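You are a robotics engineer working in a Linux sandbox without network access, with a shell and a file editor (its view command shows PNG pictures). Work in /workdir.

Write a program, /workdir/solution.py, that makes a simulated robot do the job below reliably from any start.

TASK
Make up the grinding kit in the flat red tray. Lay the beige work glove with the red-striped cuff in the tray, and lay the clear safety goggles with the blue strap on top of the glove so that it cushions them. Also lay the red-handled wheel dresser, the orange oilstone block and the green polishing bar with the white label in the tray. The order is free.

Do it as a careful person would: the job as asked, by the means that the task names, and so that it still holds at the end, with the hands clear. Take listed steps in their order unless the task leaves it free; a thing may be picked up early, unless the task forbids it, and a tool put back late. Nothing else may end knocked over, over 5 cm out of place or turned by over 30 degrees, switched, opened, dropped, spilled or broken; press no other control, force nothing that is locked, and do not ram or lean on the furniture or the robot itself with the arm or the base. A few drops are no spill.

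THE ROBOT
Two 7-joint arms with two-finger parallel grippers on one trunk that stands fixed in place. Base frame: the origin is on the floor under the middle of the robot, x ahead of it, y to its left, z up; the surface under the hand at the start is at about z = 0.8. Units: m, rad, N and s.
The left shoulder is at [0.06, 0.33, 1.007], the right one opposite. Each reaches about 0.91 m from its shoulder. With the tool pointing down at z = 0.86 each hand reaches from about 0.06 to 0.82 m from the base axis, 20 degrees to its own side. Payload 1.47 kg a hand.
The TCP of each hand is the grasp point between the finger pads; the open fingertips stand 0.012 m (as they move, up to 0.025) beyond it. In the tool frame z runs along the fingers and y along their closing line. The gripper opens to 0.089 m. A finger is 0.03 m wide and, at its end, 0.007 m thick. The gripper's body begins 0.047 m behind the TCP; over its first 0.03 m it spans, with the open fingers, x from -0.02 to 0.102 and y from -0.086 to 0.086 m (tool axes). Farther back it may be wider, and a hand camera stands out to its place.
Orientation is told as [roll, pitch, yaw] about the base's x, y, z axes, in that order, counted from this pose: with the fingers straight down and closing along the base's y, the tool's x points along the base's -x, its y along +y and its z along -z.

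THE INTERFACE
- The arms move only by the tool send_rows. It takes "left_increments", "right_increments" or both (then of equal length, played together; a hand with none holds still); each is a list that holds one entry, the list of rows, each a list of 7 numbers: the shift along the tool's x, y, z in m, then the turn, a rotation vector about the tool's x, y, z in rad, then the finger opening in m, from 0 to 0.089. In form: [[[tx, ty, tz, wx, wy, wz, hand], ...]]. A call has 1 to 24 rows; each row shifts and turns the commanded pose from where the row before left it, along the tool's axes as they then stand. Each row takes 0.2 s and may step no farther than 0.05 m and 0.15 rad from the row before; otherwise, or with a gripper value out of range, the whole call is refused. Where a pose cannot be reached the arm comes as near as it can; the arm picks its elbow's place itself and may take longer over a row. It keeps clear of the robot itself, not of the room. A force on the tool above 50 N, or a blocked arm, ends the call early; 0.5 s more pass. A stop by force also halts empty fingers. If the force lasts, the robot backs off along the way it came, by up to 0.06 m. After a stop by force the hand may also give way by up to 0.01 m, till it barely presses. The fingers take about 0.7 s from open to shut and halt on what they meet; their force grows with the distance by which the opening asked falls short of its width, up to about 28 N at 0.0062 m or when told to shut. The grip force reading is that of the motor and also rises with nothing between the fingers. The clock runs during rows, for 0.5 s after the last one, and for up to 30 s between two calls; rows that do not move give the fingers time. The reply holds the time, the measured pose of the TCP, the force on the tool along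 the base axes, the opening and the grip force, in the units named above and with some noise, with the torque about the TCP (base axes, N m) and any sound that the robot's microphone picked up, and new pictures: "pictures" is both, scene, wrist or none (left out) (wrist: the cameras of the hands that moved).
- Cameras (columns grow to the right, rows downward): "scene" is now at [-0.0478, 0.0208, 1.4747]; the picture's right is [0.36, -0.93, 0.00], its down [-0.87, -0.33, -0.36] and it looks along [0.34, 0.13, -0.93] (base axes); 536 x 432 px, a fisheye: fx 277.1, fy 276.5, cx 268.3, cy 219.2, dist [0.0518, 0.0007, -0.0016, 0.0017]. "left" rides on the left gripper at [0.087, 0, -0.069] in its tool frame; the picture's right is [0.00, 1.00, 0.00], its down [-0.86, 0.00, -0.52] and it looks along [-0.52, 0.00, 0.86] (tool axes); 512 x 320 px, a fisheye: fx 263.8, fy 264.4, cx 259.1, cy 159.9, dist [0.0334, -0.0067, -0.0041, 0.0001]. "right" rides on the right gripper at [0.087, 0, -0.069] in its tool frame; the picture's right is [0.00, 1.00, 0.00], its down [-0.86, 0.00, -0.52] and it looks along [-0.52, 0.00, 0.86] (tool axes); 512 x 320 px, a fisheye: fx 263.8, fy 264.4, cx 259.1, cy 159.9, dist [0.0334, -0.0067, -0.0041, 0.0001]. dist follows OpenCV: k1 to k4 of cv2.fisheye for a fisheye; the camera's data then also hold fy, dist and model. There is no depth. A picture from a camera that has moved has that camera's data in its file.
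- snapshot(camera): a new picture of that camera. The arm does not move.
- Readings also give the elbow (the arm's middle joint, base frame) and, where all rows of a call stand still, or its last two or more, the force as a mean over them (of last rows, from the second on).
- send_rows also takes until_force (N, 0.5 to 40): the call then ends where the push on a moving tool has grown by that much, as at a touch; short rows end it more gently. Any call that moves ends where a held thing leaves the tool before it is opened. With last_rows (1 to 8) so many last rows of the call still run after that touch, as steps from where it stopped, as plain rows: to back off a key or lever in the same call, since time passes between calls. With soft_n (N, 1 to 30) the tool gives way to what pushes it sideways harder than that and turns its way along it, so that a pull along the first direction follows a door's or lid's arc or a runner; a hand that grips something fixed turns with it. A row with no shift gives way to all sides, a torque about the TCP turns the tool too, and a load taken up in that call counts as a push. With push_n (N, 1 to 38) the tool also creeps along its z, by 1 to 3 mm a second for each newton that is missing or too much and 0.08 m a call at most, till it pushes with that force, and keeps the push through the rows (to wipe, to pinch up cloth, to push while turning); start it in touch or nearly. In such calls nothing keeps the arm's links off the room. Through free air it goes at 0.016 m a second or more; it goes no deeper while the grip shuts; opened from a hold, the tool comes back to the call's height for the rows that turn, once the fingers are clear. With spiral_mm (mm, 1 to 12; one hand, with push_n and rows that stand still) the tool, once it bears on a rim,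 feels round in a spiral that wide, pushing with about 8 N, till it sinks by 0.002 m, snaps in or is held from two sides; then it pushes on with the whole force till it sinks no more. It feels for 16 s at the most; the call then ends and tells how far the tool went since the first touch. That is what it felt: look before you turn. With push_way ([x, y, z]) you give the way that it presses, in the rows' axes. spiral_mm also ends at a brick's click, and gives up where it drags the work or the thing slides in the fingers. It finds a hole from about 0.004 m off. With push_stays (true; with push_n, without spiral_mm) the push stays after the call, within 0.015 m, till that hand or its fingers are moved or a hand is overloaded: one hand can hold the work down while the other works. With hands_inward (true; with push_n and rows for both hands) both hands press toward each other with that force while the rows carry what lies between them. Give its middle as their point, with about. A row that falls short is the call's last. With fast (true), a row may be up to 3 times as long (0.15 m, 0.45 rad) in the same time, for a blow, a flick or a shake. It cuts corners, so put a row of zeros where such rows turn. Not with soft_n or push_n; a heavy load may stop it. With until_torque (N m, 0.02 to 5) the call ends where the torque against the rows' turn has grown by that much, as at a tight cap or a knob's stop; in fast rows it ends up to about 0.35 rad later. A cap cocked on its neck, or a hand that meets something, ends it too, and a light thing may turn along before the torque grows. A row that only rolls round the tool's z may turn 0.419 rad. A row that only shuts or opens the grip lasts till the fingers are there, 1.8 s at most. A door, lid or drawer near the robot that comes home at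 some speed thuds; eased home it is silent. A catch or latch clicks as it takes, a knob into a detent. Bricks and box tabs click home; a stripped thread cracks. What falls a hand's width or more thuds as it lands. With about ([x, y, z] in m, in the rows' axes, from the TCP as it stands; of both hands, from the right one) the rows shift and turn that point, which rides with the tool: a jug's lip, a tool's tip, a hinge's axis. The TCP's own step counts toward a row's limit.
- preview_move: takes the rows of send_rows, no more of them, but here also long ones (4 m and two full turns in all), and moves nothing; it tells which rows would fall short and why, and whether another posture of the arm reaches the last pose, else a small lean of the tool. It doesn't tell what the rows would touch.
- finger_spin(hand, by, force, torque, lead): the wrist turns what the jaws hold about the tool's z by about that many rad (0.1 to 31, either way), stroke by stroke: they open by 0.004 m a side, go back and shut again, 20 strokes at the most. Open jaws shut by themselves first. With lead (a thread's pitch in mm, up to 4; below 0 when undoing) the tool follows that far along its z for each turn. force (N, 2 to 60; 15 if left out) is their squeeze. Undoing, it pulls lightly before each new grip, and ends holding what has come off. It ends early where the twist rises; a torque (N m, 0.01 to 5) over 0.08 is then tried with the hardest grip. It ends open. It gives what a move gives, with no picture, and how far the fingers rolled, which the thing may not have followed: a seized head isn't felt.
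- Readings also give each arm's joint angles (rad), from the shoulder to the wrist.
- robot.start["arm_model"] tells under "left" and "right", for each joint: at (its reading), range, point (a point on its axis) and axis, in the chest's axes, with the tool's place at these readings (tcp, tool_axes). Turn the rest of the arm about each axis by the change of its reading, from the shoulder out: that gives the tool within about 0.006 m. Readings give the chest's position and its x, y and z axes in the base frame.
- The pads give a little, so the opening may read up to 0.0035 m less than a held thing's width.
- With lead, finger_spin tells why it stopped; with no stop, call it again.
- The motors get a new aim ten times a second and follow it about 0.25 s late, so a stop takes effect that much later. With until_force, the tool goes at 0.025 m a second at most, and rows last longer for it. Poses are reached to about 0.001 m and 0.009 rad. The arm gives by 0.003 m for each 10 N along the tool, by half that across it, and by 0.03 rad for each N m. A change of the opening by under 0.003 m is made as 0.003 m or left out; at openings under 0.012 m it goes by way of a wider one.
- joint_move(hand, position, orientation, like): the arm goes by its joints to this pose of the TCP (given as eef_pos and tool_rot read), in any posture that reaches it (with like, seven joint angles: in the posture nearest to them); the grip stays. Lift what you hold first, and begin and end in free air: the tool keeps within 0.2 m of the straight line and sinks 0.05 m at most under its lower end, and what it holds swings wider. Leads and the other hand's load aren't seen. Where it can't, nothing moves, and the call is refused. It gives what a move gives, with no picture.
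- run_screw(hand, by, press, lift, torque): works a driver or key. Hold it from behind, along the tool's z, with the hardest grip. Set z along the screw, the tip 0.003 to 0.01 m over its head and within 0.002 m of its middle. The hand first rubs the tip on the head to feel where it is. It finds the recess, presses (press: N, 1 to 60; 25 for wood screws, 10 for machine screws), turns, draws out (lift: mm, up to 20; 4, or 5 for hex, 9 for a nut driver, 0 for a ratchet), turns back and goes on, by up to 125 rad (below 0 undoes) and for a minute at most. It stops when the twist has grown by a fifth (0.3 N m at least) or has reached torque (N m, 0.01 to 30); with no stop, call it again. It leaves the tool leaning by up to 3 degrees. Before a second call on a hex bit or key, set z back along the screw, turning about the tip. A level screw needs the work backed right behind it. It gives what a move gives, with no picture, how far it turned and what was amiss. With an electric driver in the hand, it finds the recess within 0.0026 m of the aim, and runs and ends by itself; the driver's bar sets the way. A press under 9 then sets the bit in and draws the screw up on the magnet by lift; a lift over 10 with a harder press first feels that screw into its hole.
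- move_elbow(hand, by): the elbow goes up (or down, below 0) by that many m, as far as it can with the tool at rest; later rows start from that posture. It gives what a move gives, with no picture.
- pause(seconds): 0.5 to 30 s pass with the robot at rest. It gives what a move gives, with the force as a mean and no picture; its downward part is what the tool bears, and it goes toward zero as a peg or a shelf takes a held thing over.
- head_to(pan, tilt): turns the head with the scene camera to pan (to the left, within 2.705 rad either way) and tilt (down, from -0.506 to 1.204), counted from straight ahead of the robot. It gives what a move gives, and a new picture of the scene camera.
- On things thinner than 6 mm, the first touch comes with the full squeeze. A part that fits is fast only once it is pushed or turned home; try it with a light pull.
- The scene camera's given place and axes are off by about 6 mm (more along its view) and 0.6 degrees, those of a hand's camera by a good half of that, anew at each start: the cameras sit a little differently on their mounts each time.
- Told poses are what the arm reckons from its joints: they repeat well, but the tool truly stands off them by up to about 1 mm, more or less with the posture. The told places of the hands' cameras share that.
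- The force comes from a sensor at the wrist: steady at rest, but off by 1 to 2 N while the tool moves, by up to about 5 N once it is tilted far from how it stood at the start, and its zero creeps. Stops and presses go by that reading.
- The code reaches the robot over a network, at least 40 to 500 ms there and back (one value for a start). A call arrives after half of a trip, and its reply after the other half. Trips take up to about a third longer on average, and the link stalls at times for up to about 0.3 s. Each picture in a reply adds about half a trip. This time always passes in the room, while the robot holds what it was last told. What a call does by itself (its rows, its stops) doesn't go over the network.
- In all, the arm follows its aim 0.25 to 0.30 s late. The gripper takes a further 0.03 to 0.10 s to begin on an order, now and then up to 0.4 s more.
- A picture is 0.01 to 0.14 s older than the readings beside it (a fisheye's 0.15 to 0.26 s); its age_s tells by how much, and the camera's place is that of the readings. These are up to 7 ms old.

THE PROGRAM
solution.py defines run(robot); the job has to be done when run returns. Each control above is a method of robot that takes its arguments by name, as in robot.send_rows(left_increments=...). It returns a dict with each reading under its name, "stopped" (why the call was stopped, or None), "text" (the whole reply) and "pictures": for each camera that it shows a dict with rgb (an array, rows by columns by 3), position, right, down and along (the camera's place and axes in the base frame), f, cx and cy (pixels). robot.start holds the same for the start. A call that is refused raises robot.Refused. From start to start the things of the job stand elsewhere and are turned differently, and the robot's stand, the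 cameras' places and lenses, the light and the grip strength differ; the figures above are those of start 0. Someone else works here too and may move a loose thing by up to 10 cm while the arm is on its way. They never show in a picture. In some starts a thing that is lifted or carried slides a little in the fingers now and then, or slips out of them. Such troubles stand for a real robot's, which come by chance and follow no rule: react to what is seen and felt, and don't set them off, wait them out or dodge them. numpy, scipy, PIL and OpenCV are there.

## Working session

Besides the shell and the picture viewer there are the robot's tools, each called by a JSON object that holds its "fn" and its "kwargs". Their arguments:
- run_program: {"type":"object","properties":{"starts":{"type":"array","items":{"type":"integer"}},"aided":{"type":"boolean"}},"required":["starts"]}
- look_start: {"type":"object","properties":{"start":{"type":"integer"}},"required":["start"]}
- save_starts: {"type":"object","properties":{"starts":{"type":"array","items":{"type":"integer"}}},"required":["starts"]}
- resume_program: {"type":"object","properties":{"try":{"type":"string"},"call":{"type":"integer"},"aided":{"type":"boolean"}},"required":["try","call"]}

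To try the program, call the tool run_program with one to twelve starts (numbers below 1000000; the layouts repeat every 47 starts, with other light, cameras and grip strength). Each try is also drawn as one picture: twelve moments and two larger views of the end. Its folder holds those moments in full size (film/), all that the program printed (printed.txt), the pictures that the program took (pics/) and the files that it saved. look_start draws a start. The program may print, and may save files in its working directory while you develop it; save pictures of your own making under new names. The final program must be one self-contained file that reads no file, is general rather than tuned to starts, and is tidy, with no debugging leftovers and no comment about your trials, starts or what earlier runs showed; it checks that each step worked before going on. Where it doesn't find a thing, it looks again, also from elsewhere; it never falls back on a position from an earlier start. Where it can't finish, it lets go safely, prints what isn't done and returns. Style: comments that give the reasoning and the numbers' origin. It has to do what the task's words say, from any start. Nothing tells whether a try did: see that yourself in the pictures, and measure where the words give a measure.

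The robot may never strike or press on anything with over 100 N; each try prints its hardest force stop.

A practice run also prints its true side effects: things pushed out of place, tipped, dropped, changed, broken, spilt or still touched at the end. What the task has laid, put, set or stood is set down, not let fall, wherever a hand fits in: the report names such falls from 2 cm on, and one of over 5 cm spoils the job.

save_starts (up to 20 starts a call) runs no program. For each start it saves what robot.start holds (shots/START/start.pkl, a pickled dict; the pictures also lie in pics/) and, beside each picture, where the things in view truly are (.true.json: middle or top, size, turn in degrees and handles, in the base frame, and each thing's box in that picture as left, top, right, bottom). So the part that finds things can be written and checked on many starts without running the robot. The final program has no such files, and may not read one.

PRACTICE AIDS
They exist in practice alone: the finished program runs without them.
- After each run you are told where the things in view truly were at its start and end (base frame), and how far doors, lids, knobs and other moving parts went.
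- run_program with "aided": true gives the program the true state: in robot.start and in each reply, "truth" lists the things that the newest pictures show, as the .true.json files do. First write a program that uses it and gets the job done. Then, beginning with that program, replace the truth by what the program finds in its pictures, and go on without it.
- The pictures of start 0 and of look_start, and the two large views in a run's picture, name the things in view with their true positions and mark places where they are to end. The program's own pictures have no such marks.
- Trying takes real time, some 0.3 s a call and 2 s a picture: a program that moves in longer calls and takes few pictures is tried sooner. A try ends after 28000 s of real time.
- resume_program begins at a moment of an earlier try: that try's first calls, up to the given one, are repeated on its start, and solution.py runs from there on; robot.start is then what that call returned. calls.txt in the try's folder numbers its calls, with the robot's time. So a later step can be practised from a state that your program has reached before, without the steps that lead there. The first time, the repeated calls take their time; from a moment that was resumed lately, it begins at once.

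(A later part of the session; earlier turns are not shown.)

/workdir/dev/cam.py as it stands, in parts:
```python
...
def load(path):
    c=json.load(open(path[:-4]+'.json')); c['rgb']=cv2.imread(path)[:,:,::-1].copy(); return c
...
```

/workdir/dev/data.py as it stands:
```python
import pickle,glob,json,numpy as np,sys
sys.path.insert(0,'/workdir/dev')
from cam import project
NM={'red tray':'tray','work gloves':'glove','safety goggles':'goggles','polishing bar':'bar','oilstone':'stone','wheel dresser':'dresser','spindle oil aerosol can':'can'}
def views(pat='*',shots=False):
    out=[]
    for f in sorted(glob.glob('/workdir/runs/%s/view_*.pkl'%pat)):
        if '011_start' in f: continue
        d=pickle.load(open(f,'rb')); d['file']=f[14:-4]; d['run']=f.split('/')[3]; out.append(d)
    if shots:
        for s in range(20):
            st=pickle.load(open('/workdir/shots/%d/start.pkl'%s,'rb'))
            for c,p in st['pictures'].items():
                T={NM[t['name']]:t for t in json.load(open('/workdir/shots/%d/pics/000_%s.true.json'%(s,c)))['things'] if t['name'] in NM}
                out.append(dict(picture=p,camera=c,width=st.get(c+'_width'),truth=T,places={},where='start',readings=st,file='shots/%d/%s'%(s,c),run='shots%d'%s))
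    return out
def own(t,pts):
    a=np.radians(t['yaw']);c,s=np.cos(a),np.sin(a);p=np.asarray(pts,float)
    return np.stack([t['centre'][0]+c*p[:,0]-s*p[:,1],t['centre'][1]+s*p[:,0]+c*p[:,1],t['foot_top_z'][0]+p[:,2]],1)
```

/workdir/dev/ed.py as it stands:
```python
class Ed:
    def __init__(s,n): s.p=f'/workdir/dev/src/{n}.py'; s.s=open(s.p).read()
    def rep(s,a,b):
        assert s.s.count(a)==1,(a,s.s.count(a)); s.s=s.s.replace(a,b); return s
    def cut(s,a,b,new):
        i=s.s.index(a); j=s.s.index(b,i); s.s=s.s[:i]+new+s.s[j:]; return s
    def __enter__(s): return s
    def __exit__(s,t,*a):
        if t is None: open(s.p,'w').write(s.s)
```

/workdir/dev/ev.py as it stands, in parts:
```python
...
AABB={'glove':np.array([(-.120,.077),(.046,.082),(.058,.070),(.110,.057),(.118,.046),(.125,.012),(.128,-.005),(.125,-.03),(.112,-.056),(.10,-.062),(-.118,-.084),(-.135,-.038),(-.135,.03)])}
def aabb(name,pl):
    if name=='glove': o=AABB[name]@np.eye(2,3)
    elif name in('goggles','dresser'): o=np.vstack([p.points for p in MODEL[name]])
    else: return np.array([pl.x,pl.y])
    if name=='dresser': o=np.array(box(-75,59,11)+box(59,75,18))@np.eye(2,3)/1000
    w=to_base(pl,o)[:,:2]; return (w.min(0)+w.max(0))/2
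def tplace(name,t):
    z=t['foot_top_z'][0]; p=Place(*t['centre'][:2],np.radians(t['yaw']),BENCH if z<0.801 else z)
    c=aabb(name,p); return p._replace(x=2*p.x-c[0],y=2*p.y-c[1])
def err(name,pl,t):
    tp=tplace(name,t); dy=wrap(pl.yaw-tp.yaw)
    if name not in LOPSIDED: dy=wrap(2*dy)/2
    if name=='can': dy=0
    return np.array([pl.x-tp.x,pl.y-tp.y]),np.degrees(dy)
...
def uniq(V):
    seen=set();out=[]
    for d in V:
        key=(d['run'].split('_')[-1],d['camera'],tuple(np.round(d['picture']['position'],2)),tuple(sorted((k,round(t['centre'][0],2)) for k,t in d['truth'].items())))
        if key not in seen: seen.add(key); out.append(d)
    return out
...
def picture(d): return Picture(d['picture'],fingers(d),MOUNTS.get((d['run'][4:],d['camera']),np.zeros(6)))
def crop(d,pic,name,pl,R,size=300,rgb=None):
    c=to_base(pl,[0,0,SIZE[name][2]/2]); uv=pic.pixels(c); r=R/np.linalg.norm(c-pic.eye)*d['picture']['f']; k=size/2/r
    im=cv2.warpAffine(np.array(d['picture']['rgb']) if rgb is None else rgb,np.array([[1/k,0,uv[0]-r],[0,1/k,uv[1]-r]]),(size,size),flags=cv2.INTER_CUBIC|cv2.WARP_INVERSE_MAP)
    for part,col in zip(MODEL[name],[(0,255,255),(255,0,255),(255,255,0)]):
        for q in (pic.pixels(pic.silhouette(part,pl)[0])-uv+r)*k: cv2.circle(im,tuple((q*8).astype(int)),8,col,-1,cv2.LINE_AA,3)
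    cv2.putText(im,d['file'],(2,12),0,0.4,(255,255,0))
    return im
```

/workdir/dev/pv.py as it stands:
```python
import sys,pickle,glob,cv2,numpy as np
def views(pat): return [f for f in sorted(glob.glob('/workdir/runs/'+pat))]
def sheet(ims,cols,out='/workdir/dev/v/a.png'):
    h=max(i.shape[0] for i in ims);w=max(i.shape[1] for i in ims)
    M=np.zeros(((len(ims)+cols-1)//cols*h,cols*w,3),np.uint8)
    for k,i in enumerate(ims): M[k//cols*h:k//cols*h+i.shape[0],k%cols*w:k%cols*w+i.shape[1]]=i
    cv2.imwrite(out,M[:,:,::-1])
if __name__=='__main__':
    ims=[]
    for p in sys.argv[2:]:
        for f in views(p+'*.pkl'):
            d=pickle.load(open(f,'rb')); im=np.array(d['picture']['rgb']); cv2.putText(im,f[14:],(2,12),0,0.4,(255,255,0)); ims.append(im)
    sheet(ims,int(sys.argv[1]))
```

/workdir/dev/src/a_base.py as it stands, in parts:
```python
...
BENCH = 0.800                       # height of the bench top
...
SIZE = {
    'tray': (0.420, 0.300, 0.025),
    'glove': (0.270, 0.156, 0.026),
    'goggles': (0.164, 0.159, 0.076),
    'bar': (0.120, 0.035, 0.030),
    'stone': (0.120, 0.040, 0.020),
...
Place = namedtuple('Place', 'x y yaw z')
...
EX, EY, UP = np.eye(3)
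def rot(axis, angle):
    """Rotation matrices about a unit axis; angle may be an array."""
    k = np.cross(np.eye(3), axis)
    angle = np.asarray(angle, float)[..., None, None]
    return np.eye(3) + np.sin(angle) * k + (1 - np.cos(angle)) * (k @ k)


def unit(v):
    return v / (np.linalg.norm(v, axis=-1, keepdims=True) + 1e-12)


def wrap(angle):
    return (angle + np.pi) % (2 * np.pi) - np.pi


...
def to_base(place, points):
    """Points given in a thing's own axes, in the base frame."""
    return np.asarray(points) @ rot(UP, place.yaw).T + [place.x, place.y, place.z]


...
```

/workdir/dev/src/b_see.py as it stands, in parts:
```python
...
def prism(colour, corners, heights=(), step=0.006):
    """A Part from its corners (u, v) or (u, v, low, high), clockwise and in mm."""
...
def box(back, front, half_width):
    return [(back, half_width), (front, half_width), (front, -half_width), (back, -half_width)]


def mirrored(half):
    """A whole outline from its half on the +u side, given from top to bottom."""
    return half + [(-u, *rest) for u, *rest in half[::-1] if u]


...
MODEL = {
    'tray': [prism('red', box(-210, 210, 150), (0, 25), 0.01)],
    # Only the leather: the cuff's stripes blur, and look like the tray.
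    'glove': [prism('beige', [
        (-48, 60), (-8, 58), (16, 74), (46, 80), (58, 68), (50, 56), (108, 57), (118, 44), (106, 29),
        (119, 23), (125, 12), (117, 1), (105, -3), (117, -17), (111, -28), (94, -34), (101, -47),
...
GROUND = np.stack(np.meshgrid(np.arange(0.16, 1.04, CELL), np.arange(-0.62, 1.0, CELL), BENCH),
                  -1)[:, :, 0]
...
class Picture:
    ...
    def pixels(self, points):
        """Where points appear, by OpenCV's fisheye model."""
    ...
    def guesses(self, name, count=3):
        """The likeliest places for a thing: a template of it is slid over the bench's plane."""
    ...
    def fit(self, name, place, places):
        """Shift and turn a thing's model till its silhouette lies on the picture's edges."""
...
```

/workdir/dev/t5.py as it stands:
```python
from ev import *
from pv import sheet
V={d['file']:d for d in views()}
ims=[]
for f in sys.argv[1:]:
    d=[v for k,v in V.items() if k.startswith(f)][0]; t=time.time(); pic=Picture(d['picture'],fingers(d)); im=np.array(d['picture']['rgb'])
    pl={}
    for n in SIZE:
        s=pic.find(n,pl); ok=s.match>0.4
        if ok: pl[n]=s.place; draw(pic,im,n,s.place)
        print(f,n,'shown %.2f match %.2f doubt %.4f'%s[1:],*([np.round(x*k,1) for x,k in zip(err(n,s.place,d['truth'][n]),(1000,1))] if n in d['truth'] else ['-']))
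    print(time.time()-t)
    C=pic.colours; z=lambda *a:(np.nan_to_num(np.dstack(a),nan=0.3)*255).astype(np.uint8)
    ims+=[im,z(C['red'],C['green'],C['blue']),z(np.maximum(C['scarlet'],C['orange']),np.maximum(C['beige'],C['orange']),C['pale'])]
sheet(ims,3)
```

View /workdir/dev/v/a.png

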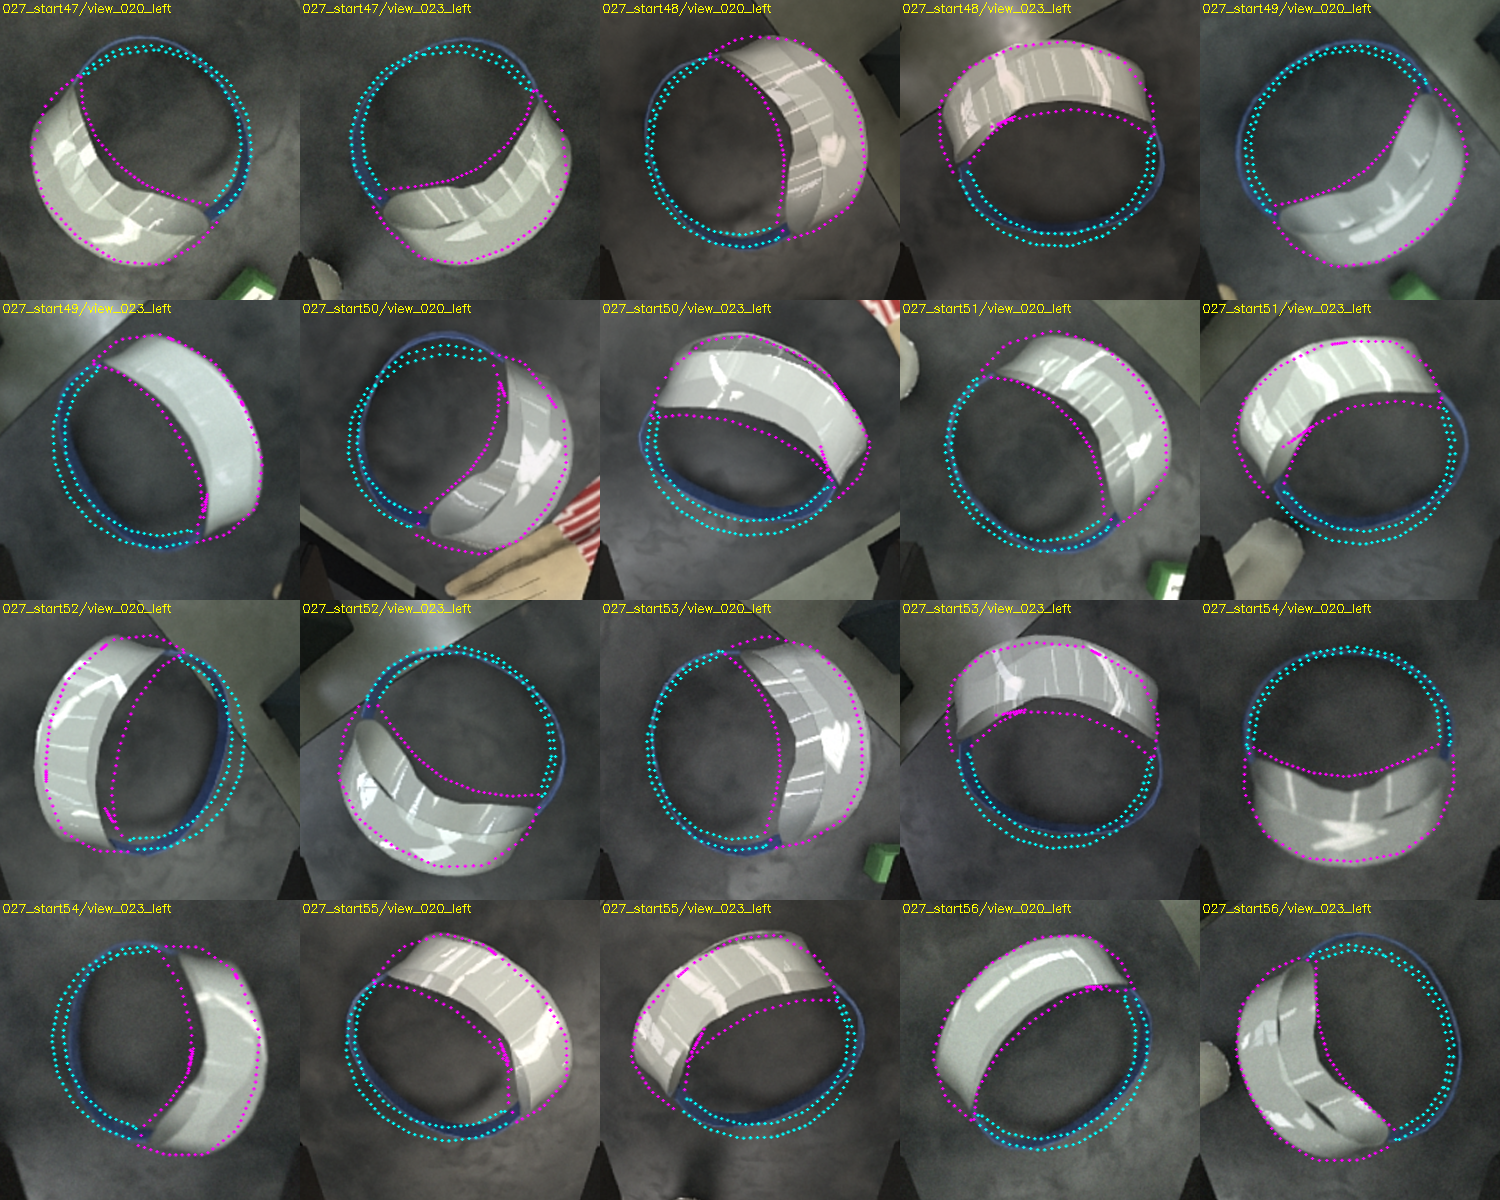

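```bash
cd /workdir/dev && cat > t11.py <<'E'
from ev import *
def strap(c,h=9,t=1.3):
    c=np.array(c,float); tan=np.gradient(c[:,:2],axis=0); tan[0]=[1,0]; n=unit(np.c_[-tan[:,1],tan[:,0]])
    f=lambda s:[(*(p[:2]+s*t*q),p[2]-h,p[2]+h) for p,q in zip(c,n)]
    o,i=f(1),f(-1); m=lambda L:[(-u,*r) for u,*r in L[:0:-1]]+L
    return m(o)+m(i)[::-1]
def build(x):
    s=x[:18].reshape(6,3); f=x[20:].reshape(-1,4)
    return [prism('blue',strap(s,x[18],x[19]),step=0.01),prism('pale',mirrored([tuple(r) for r in f]),step=0.01)]
x=np.r_[np.ravel([(0,78,14),(28,75,16),(54,63,22),(72,42,28),(79,18,34),(76,-6,38)]),9,1.3,np.ravel([(0,-40,10,72),(30,-36,3,74),(58,-24,5,68),(76,-4,25,52),(78,-28,22,54),(66,-57,8,66),(36,-74,5,72),(0,-80,15,72)])].astype(float)
D=[]
for d in views('027*'):
    if 'goggles' in d['truth'] and d['camera']=='left':
        pic=picture(d); t=d['truth']['goggles']; pl=tplace('goggles',t); uv=pic.pixels(to_base(pl,[0,0,.03]))
        if not(80<uv[0]<430 and 70<uv[1]<190) or np.linalg.norm(pic.eye-t['centre'])>0.5: continue
        o=(uv-130).astype(int); W=[]
        for c in('blue','pale'):
            w=cv2.warpAffine(np.nan_to_num(pic.colours[c],nan=-9).astype(np.float32),np.array([[.5,0,o[0]],[0,.5,o[1]]],float),(520,520),flags=cv2.WARP_INVERSE_MAP|cv2.INTER_LINEAR,borderValue=-9)
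            th=0.4 if c=='blue' else (np.percentile(w[180:340,180:340],85)+np.percentile(w[w>-1],40))/2
            W.append(np.where(w<-.1,0,np.clip((w-th)*4,-1,1)).astype(np.float32))
        D.append([d,pic,np.array(pl[:3]),o,W])
print(len(D))
def sil(pic,part,place):
    points, normals = to_base(place, part.points), part.normals @ rot(UP, place.yaw).T
    return points+np.outer(np.where(((pic.eye - points) * normals).sum(1) > 0,*part.heights.T),UP)
def score(M,D,which=(0,1)):
    s=0
    for d,pic,p,o,W in D:
        for k in which:
            m=np.zeros((520,520),np.uint8); cv2.fillPoly(m,[((pic.pixels(sil(pic,M[k],Place(*p,0.7995)))-o)*32).astype(np.int32)],1,8,4); s+=cv2.mean(W[k],m)[0]*cv2.countNonZero(m)
    return s
for it,st in enumerate((4,3,2,2,1,1,1)):
    for i in range(len(x)):
        if i in(0,20,48): continue
        wh=(0,) if i<20 else (1,); b=score(build(x),D,wh)
        for sg in(1,-1):
            y=x.copy(); y[i]+=sg*st*(0.25 if i==19 else 1)
            if i>=20 and (i-20)%4>=2 and not(0<=y[i]<=76): continue
            if score(build(y),D,wh)>b: x=y; break
    M=build(x)
    for run in set(e[0]['run'] for e in D):
        E=[e for e in D if e[0]['run']==run]
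        for k,h in enumerate((0.0007,0.0007,0)):
            b=score(M,E)
            for sg in(1,-1):
                for e in E: e[2][k]+=sg*h
                if score(M,E)>b: break
                for e in E: e[2][k]-=sg*h
    print(it,score(M,D))
print(x[:18].reshape(6,3).tolist(),x[18:20],x[20:].reshape(-1,4).tolist())
MODEL['goggles']=M
print([((e[2][:2]-e[0]['truth']['goggles']['centre'][:2])@rot(UP,e[2][2])[:2,:2]*1000).round().tolist() for e in D[::3]])
from pv import sheet
sheet([crop(d,pic,'goggles',Place(*p,0.8),0.115) for d,pic,p,o,W in D[::2]][:20],5)
E
time python3 t11.py
```

```text
24
0 757484.3417834044
1 780100.1268154681
2 793130.7182804048
3 801500.2196329832
4 808195.4515817463
5 809783.8157120049
6 810989.912174046
[[0.0, 74.0, 14.0], [25.0, 75.0, 10.0], [54.0, 63.0, 18.0], [75.0, 43.0, 25.0], [82.0, 17.0, 32.0], [76.0, -8.0, 38.0]] [9.   2.05] [[0.0, -41.0, 23.0, 72.0], [29.0, -36.0, 9.0, 72.0], [54.0, -24.0, 0.0, 64.0], [76.0, -6.0, 26.0, 48.0], [75.0, -37.0, 11.0, 54.0], [70.0, -55.0, 12.0, 69.0], [34.0, -78.0, 14.0, 75.0], [0.0, -83.0, 28.0, 76.0]]
[[-2.0, 1.0], [-0.0, 3.0], [1.0, 1.0], [-2.0, 0.0], [-3.0, 3.0], [0.0, 2.0], [-2.0, 4.0], [-2.0, 1.0]]
real	0m9.557s
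user	0m9.576s
sys	0m0.200s
```

View /workdir/dev/v/a.png

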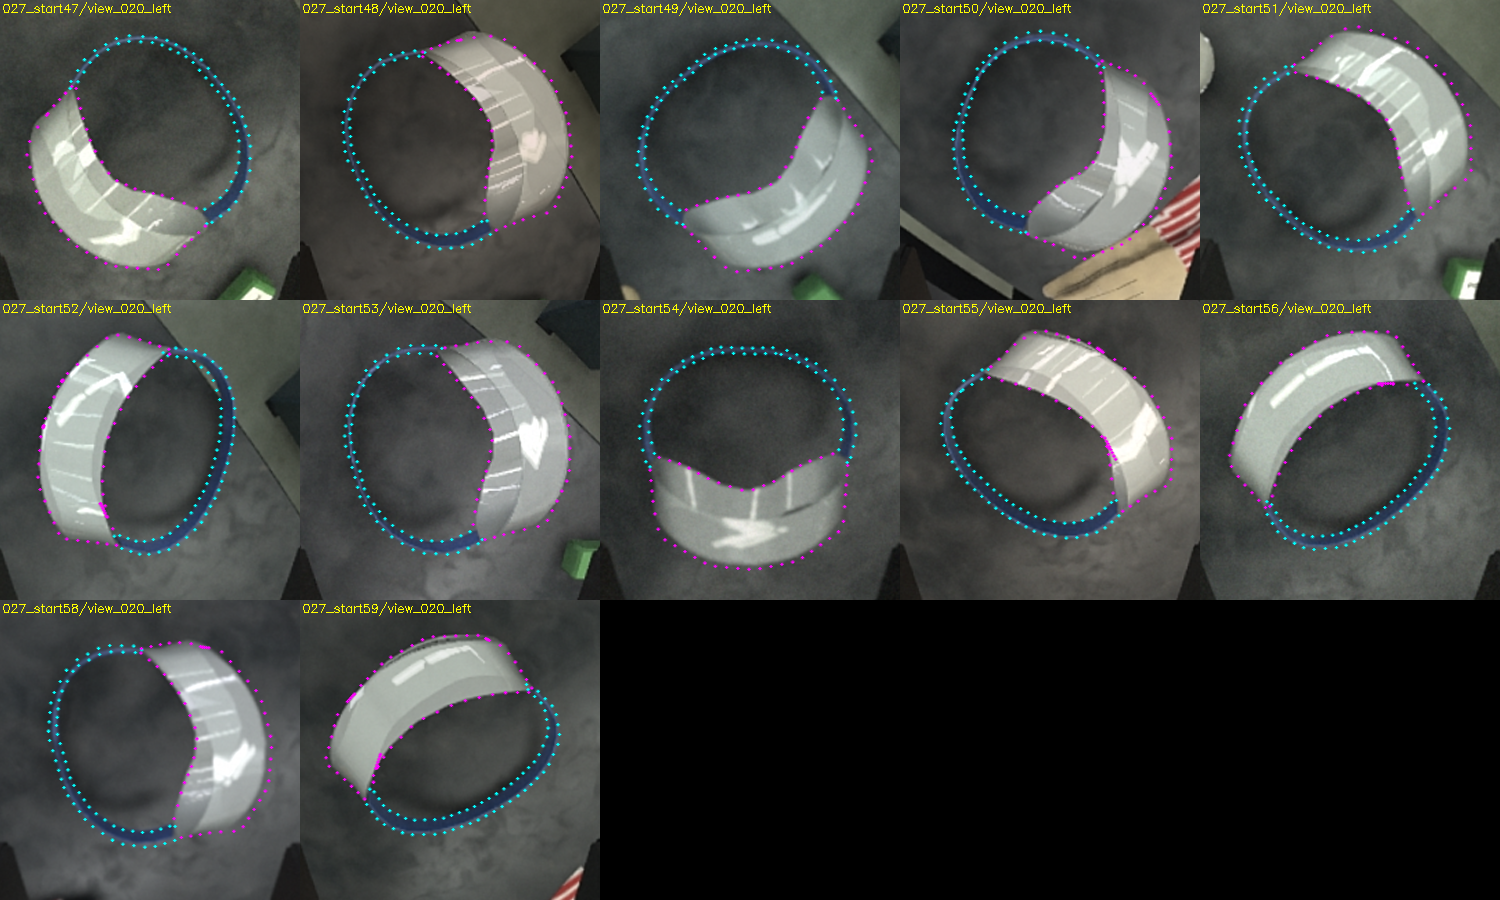

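```bash
cd /workdir/dev && cat > t12.py <<'E'
from ev import *
C=np.array([(*c,15,22)[:4] for c in [(-48, 60), (-8, 58), (16, 74), (46, 80), (58, 68), (50, 56), (108, 57), (118, 44), (106, 29),
        (119, 23), (125, 12), (117, 1), (105, -3), (117, -17), (111, -28), (94, -34), (101, -47),
        (90, -60, 4, 10), (-44, -60, 4, 10), (-44, -42, 4, 10), (-56, -38)]],float)
build=lambda C:[prism('beige',C.tolist(),step=0.02)]
D=[]
for d in views('027*'):
    if 'glove' in d['truth'] and d['camera']!='scene':
        pic=picture(d); t=d['truth']['glove']; s=pic.fit('glove',tplace('glove',t),{}); pl=s.place; uv=pic.pixels(to_base(pl,[.03,0,.02]))
        if s.shown<0.98 or s.doubt>0.007: continue
        o=(uv-130).astype(int)
        w=cv2.warpAffine(np.nan_to_num(pic.colours['beige'],nan=-9).astype(np.float32),np.array([[.5,0,o[0]],[0,.5,o[1]]],float),(520,520),flags=cv2.WARP_INVERSE_MAP|cv2.INTER_LINEAR,borderValue=-9)
        D.append([d,pic,np.array(pl[:3]),o,np.where(w<-.1,0,np.clip((w-.5)*4,-1,1)).astype(np.float32)])
print(len(D))
def sil(pic,part,place):
    points, normals = to_base(place, part.points), part.normals @ rot(UP, place.yaw).T
    return points+np.outer(np.where(((pic.eye - points) * normals).sum(1) > 0,*part.heights.T),UP)
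def score(C,D):
    s=0; part=prism('beige',C.tolist(),step=0.004)
    for d,pic,p,o,W in D:
        m=np.zeros((520,520),np.uint8); cv2.fillPoly(m,[((pic.pixels(sil(pic,part,Place(*p,0.8)))-o)*32).astype(np.int32)],1,8,4); s+=cv2.mean(W,m)[0]*cv2.countNonZero(m)
    return s
low=np.zeros(len(C),bool); low[17:20]=True
for it,st in enumerate((2,2,1,1,1)):
    moves=[]
    for i in range(len(C)):
        for k in(0,1): m=np.zeros_like(C); m[i,k]=1; moves.append(m)
    for g in(low,~low):
        for k in(2,3): m=np.zeros_like(C); m[g,k]=1; moves.append(m)
    b=score(C,D)
    for m in moves:
        for sg in(1,-1):
            s=score(C+sg*st*m,D)
            if s>b+8: C=C+sg*st*m; b=s; break
    MODEL['glove']=[prism('beige',C.tolist())]
    for e in D: e[2]=np.array(e[1].fit('glove',Place(*e[2],0.8),{}).place[:3])
    print(it,score(C,D))
print(C.astype(int).tolist())
O=[(e[0]['truth']['glove']['yaw']%90,*((e[2][:2]-e[0]['truth']['glove']['centre'][:2])@rot(UP,e[2][2])[:2,:2]*1000).round(1),round(np.degrees(wrap(e[2][2]-np.radians(e[0]['truth']['glove']['yaw']))),1)) for e in D]
print(np.array(sorted(O)).tolist())
from pv import sheet
sheet([crop(d,pic,'glove',Place(*p,0.8),0.15,400) for d,pic,p,o,W in D[::2]][:8],4)
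E
time python3 t12.py
```

```text
13
0 571393.5835351944
1 574256.2622612715
2 574925.1516022682
3 574887.4859678745
4 575028.4743784666
[[-42, 64, 20, 22], [-8, 61, 20, 22], [15, 74, 20, 22], [51, 81, 20, 22], [62, 70, 20, 22], [55, 57, 20, 22], [111, 57, 20, 22], [120, 42, 20, 22], [107, 31, 20, 22], [123, 23, 20, 22], [124, 12, 20, 22], [116, 3, 20, 22], [111, 3, 20, 22], [119, -17, 20, 22], [109, -26, 20, 22], [98, -32, 20, 22], [104, -43, 20, 22], [96, -63, 1, 7], [-45, -64, 1, 7], [-45, -37, 1, 7], [-53, -33, 20, 22]]
[[2.0, -7.9, -8.0, 1.1], [3.0, -4.2, -6.7, 0.4], [8.0, -7.3, -6.0, 0.5], [16.0, -5.1, 3.9, 0.7], [18.0, -0.1, 3.6, 0.2], [50.0, 2.9, -5.8, 0.7], [53.0, 3.0, -3.6, 0.4], [66.0, -2.9, -9.7, 0.5], [74.0, -2.6, -6.3, 0.7], [76.0, -5.6, -10.2, 0.8], [76.0, -3.2, -8.1, 1.2], [84.0, -9.7, -5.2, 1.1], [84.0, -8.4, -7.5, 1.2]]
real	0m6.559s
user	0m6.591s
sys	0m0.188s
```

View /workdir/dev/v/a.png

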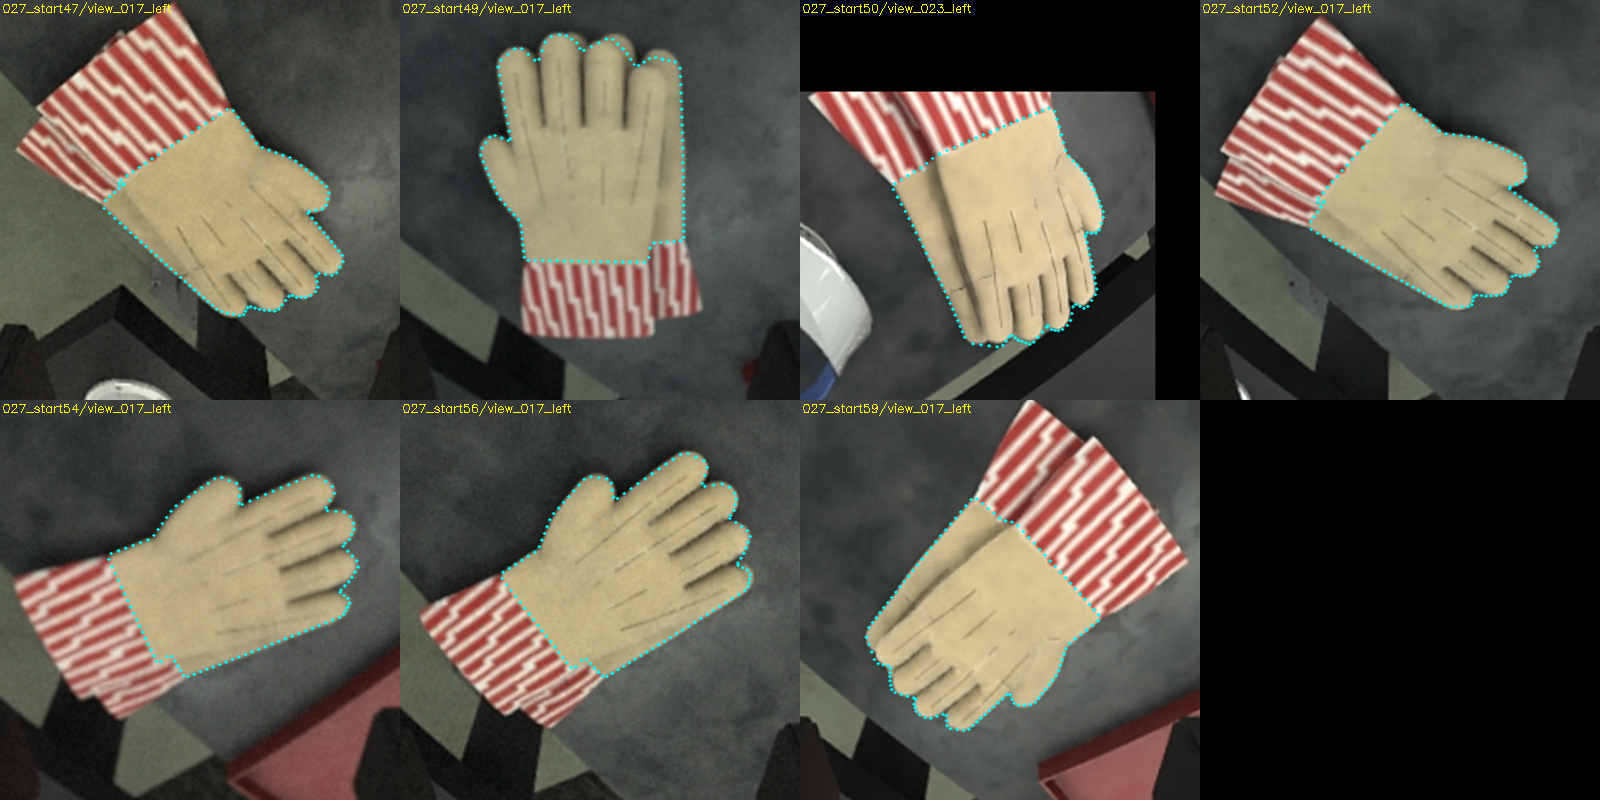

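```bash
cd /workdir/dev && python3 - <<'E'
from ed import Ed
with Ed('b_see') as e:
    e.cut("def mirrored(","# The part of the bench plane",'''def mirrored(half):
    """A line of corners from the middle (u = 0) outwards, with its mirror image before it."""
    return [(-u, *rest) for u, *rest in half[:0:-1]] + half


# The outlines were fitted to hand-camera pictures from many sides.
MODEL = {
    'tray': [prism('red', box(-210, 210, 150), (0, 25), step=0.01)],
    # The leather alone, as the cuff is too like the tray; a second layer shows at the -v side.
    'glove': [prism('beige', [
        (-42, 64), (-8, 61), (15, 74), (51, 81), (62, 70), (55, 57), (111, 57), (120, 42), (107, 31),
        (123, 23), (124, 12), (112, 3), (119, -17), (109, -26), (98, -32), (104, -43),
        (96, -63, 1, 7), (-45, -64, 1, 7), (-45, -37, 1, 7), (-53, -33)], (19, 22))],
    # The strap, which sags towards its back, and the frame round the clear lens.
    'goggles': [
        prism('blue', mirrored([(0, 78, 2, 20), (26, 78, 2, 20), (55, 67, 9, 27), (76, 46, 16, 34),
                                (83, 19, 23, 41), (78, -6, 29, 47)])
              + mirrored([(0, 75, 2, 20), (25, 75, 2, 20), (53, 64, 9, 27), (73, 44, 16, 34),
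                          (80, 19, 23, 41), (75, -6, 29, 47)])[::-1]),
        prism('pale', mirrored([(0, -39, 23, 72), (29, -34, 9, 72), (54, -22, 0, 64), (76, -4, 26, 48)])
              + mirrored([(0, -80, 28, 76), (34, -75, 14, 75), (69, -53, 12, 69), (75, -35, 11, 54)])[::-1])],
    'bar': [prism('green', box(-60, 60, 17.5), (2, 28))],
    'stone': [prism('orange', box(-60, 60, 20), (1, 19))],
    'dresser': [prism('scarlet', box(-76, 58, 11), (7, 15)), prism('pale', box(58, 74, 18), (0, 23))],
    'can': [prism('pale', [(31 * np.cos(a), -31 * np.sin(a)) for a in np.arange(16) * np.pi / 8], (0, 200))],
}
LOPSIDED = ('glove', 'goggles', 'dresser')      # the others look the same end for end
''')
    e.rep("LOPSIDED = ('glove', 'goggles', 'dresser')\n\n\n","")
    e.rep("beside_green = cv2.dilate(np.nan_to_num(green), np.ones((9, 9)))","""span = int(0.06 * camera['f'] / (self.eye[2] - BENCH))      # 30 mm to each side
        beside_green = cv2.dilate(np.nan_to_num(green), np.ones((span, span)))""")
    e.rep("            found.append(Place(*GROUND[row, column, :2], wrap(yaws[i]), BENCH))","            found.append(Place(*GROUND[row, column, :2], wrap(yaws[i]), BENCH)); self.tscore.append(scores.max()/len(layers))")
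    e.rep("        found = []\n","        found = []; self.tscore=[]\n")
E
python3 - <<'E'
s=open('/workdir/dev/ev.py').read()
s=s.replace("    if name=='glove': o=AABB[name]@np.eye(2,3)\n","    if name=='glove':\n        a=np.degrees(pl.yaw)%90; return to_base(pl,[-np.interp(a,[0,8,17,36,51,66,75,84,90],[-6,-6,-2.5,2,3,-2.9,-4,-8,-6])/1e3,-np.interp(a,[0,8,17,36,51,66,75,84,90],[-7,-6,3.7,2,-4.7,-9,-8,-6,-7])/1e3,0])[:2]\n")
s=s.replace("p=Place(*t['centre'][:2],np.radians(t['yaw']),","p=Place(*t['centre'][:2],np.radians(t['yaw']+0.7*(name=='glove')),")
open('/workdir/dev/ev.py','w').write(s)
E
cat > t13.py <<'E'
from ev import *
from multiprocessing import Pool
cv2.setNumThreads(1)
V=uniq(views(shots=False))
CAN={}
for s in range(20):
    for c in('scene','left'):
        for t in json.load(open('/workdir/shots/%d/pics/000_%s.true.json'%(s,c)))['things']:
            if 'aerosol' in t['name']: CAN[s]=t
def one(d):
    pic=picture(d); L=int(d['run'].split('start')[1])%47
    if L in CAN: d['truth'].setdefault('can',CAN[L])
    T={n:tplace(n,t) for n,t in d['truth'].items()}; out=[]
    for n in SIZE:
        G=pic.guesses(n); ts=pic.tscore
        for i,g in enumerate(G+([T[n]] if n in T else [])):
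            s=pic.fit(n,g,T); e,dy=err(n,s.place,d['truth'][n]) if n in T else (np.ones(2),0)
            out.append(dict(file=d['file'],cam=d['camera'],name=n,i=i,ts=ts[i] if i<3 else -1,shown=s.shown,match=s.match,doubt=s.doubt,e=np.hypot(*e),dy=abs(dy),place=tuple(s.place),where=d['where'],t=d['truth'].get(n),nocan=L not in CAN))
    return out
if __name__=='__main__':
    print(len(V),len(CAN))
    with Pool(2) as p: R=sum(p.map(one,V,8),[])
    pickle.dump(R,open('v/glob.pkl','wb'))
E
cat > t14.py <<'E'
import pickle,numpy as np,collections
R=pickle.load(open('v/glob.pkl','rb'))
good=lambda x:x['e']<0.012+2*min(x['doubt'],0.02) and x['dy']<15
for n in ('tray','glove','goggles','bar','stone','dresser','can'):
  for cam in (1,0):
    r=[x for x in R if x['name']==n and (x['cam']=='scene')==cam and x['shown']>0.6 and not(n=='can' and x['nocan'])]
    by=collections.defaultdict(list)
    for x in r: by[x['file']].append(x)
    tp=[];fp=[];miss=[]
    for f,xs in by.items():
        g=[x for x in xs if x['i']<3]; t=[x for x in xs if x['i']==3]
        b=max(g,key=lambda x:x['match']) if g else None
        if b and good(b): tp.append(b)
        else:
            if b: fp.append(b)
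            if t and t[0]['shown']>0.8 and t[0]['doubt']<0.03: miss.append(t[0])
    fp.sort(key=lambda x:-x['match']); tp.sort(key=lambda x:x['match'])
    S=lambda x:'%s m%.2f s%.2f d%.0f t%.2f e%.0f y%.0f'%(x['file'].replace('start','').replace('view_','')[:11],x['match'],x['shown'],x['doubt']*1e3,x['ts'],min(x['e']*1e3,999),x['dy'])
    print(n,'head' if cam else 'hand','TP',len(tp),np.percentile([x['match'] for x in tp],[0,5,25,50]).round(2),'ts',np.percentile([x['ts'] for x in tp],[0,5,50]).round(2),'miss',len(miss))
    if fp: print('   FP',' | '.join(S(x) for x in fp[:3]))
    if miss: print('   MISS',' | '.join(S(x) for x in miss[:4]))
E
time python3 t13.py; python3 t14.py
```

```text
363 2
tray head TP 36 [0.86 0.92 1.   1.  ] ts [0.57 0.6  0.78] miss 1
   FP 021_10/018_ m0.52 s1.00 d12 t0.66 e75 y88
   MISS 021_10/018_ m0.60 s1.00 d13 t-1.00 e6 y1
tray hand TP 128 [0.77 0.93 1.   1.  ] ts [0.37 0.59 0.85] miss 1
   FP 025_7/006_l m0.49 s0.72 d9 t0.49 e85 y90 | 026_57/006_ m0.38 s0.70 d10 t0.37 e189 y80 | 021_10/012_ m0.32 s1.00 d32 t0.18 e562 y80
   MISS 027_54/017_ m1.00 s0.82 d9 t-1.00 e3 y0
glove head TP 36 [0.83 0.87 0.94 0.97] ts [0.66 0.84 0.89] miss 0
   FP 021_10/018_ m0.72 s1.00 d27 t0.66 e479 y5
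glove hand TP 143 [0.21 0.59 0.87 0.96] ts [0.23 0.57 0.89] miss 8
   FP 027_48/033_ m0.69 s0.68 d13 t0.69 e38 y92 | 027_47/036_ m0.66 s0.60 d18 t0.55 e9 y17 | 012_0/099_l m0.63 s0.63 d9 t0.72 e29 y86
   MISS 014_10/007_ m0.18 s1.00 d20 t-1.00 e21 y3 | 014_10/016_ m0.20 s1.00 d19 t-1.00 e19 y4 | 014_10/041_ m0.23 s1.00 d19 t-1.00 e19 y3 | 020_10/027_ m0.19 s1.00 d19 t-1.00 e20 y0
goggles head TP 36 [0.61 0.81 0.86 0.9 ] ts [0.2  0.28 0.38] miss 1
   FP 021_10/018_ m0.50 s1.00 d22 t0.31 e5 y27
   MISS 021_10/018_ m0.49 s1.00 d22 t-1.00 e8 y31
goggles hand TP 76 [0.22 0.54 0.75 0.84] ts [0.26 0.31 0.4 ] miss 2
   FP 027_56/026_ m0.57 s0.68 d12 t0.27 e8 y50 | 027_49/026_ m0.30 s0.85 d11 t0.30 e59 y6 | 027_50/036_ m0.29 s0.61 d20 t0.31 e859 y166
   MISS 023_3/124_r m0.36 s1.00 d17 t-1.00 e15 y6 | 027_50/036_ m0.09 s0.83 d28 t-1.00 e9 y5
bar head TP 37 [0.73 0.91 1.   1.  ] ts [0.47 0.49 0.8 ] miss 0
bar hand TP 144 [0.48 0.85 0.99 1.  ] ts [0.42 0.65 0.87] miss 23
   FP 023_4/109_r m0.85 s1.00 d7 t0.59 e39 y1 | 014_10/037_ m0.78 s1.00 d142 t0.76 e704 y8 | 020_10/027_ m0.78 s1.00 d134 t0.78 e711 y8
   MISS 014_10/007_ m0.94 s0.89 d10 t-1.00 e10 y1 | 014_10/016_ m0.95 s0.89 d9 t-1.00 e10 y1 | 014_10/037_ m0.95 s0.89 d10 t-1.00 e9 y1 | 014_10/041_ m0.95 s0.89 d9 t-1.00 e9 y1
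stone head TP 36 [0.99 1.   1.   1.  ] ts [0.84 0.85 0.89] miss 0
   FP 021_10/018_ m0.00 s1.00 d41 t0.00 e999 y0
stone hand TP 116 [0.39 0.82 1.   1.  ] ts [0.46 0.54 0.91] miss 0
   FP 027_48/017_ m0.79 s0.61 d34 t0.78 e66 y63 | 024_2/010_l m0.52 s0.73 d51 t0.46 e67 y1 | 027_58/040_ m0.49 s0.62 d19 t0.48 e54 y85
dresser head TP 37 [0.76 0.83 0.86 0.87] ts [0.37 0.49 0.55] miss 0
dresser hand TP 94 [0.71 0.76 0.83 0.87] ts [0.31 0.43 0.61] miss 4
   FP 027_49/036_ m0.90 s0.72 d7 t0.39 e20 y179 | 023_6/080_r m0.88 s0.89 d3 t0.42 e11 y180 | 027_50/033_ m0.87 s0.76 d10 t0.41 e17 y180
   MISS 023_3/110_r m0.74 s1.00 d4 t-1.00 e3 y0 | 023_6/080_r m0.80 s1.00 d3 t-1.00 e7 y0 | 027_49/036_ m0.86 s0.90 d7 t-1.00 e7 y0 | 027_50/033_ m0.87 s0.92 d9 t-1.00 e3 y0
can head TP 4 [0.78 0.8  0.86 0.89] ts [0.26 0.26 0.28] miss 0
real	3m29.021s
user	6m50.684s
sys	0m0.566s
Traceback (most recent call last):
  File "/workdir/dev/t14.py", line 19, in <module>
    print(n,'head' if cam else 'hand','TP',len(tp),np.percentile([x['match'] for x in tp],[0,5,25,50]).round(2),'ts',np.percentile([x['ts'] for x in tp],[0,5,50]).round(2),'miss',len(miss))
                                                   ~~~~~~~~~~~~~^^^^^^^^^^^^^^^^^^^^^^^^^^^^^^^^^^^^^^
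IndexError: index -1 is out of bounds for axis 0 with size 0
```

```bash
cd /workdir/dev && python3 t5.py 023_start4/view_109 023_start6/view_080 023_start3/view_110 014_start10/view_007 | grep -E "bar|dresser|glove"
```

```text
023_start4/view_109 glove shown 1.00 match 0.93 doubt 0.0132 [  9.6 -12.3] -0.2
023_start4/view_109 bar shown 1.00 match 0.85 doubt 0.0072 [ 15.6 -35.9] 0.5
023_start4/view_109 dresser shown 1.00 match 0.13 doubt 0.0332 [128.4 470.8] -169.8
023_start6/view_080 glove shown 0.53 match 0.01 doubt 0.0138 [  -2.3 -388.6] -177.4
023_start6/view_080 bar shown 1.00 match 0.00 doubt 0.0326 [-102.5 -407. ] -31.7
023_start6/view_080 dresser shown 0.89 match 0.88 doubt 0.0027 [ 9.2 -5.7] 179.6
023_start3/view_110 glove shown 0.37 match 0.00 doubt 0.0279 [-233.2 -548.4] 100.1
023_start3/view_110 bar shown 0.46 match 0.57 doubt 0.0393 [-256.8  288.4] -3.9
023_start3/view_110 dresser shown 1.00 match 0.74 doubt 0.0037 [0.9 3.3] -0.3
014_start10/view_007 glove shown 1.00 match 0.23 doubt 0.0264 [-24.8  82.6] -179.3
014_start10/view_007 bar shown 1.00 match 0.53 doubt 0.0283 [-347.7  166.9] 41.1
014_start10/view_007 dresser shown 1.00 match 0.17 doubt 0.0908 [379.1 864.4] 143.1
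```

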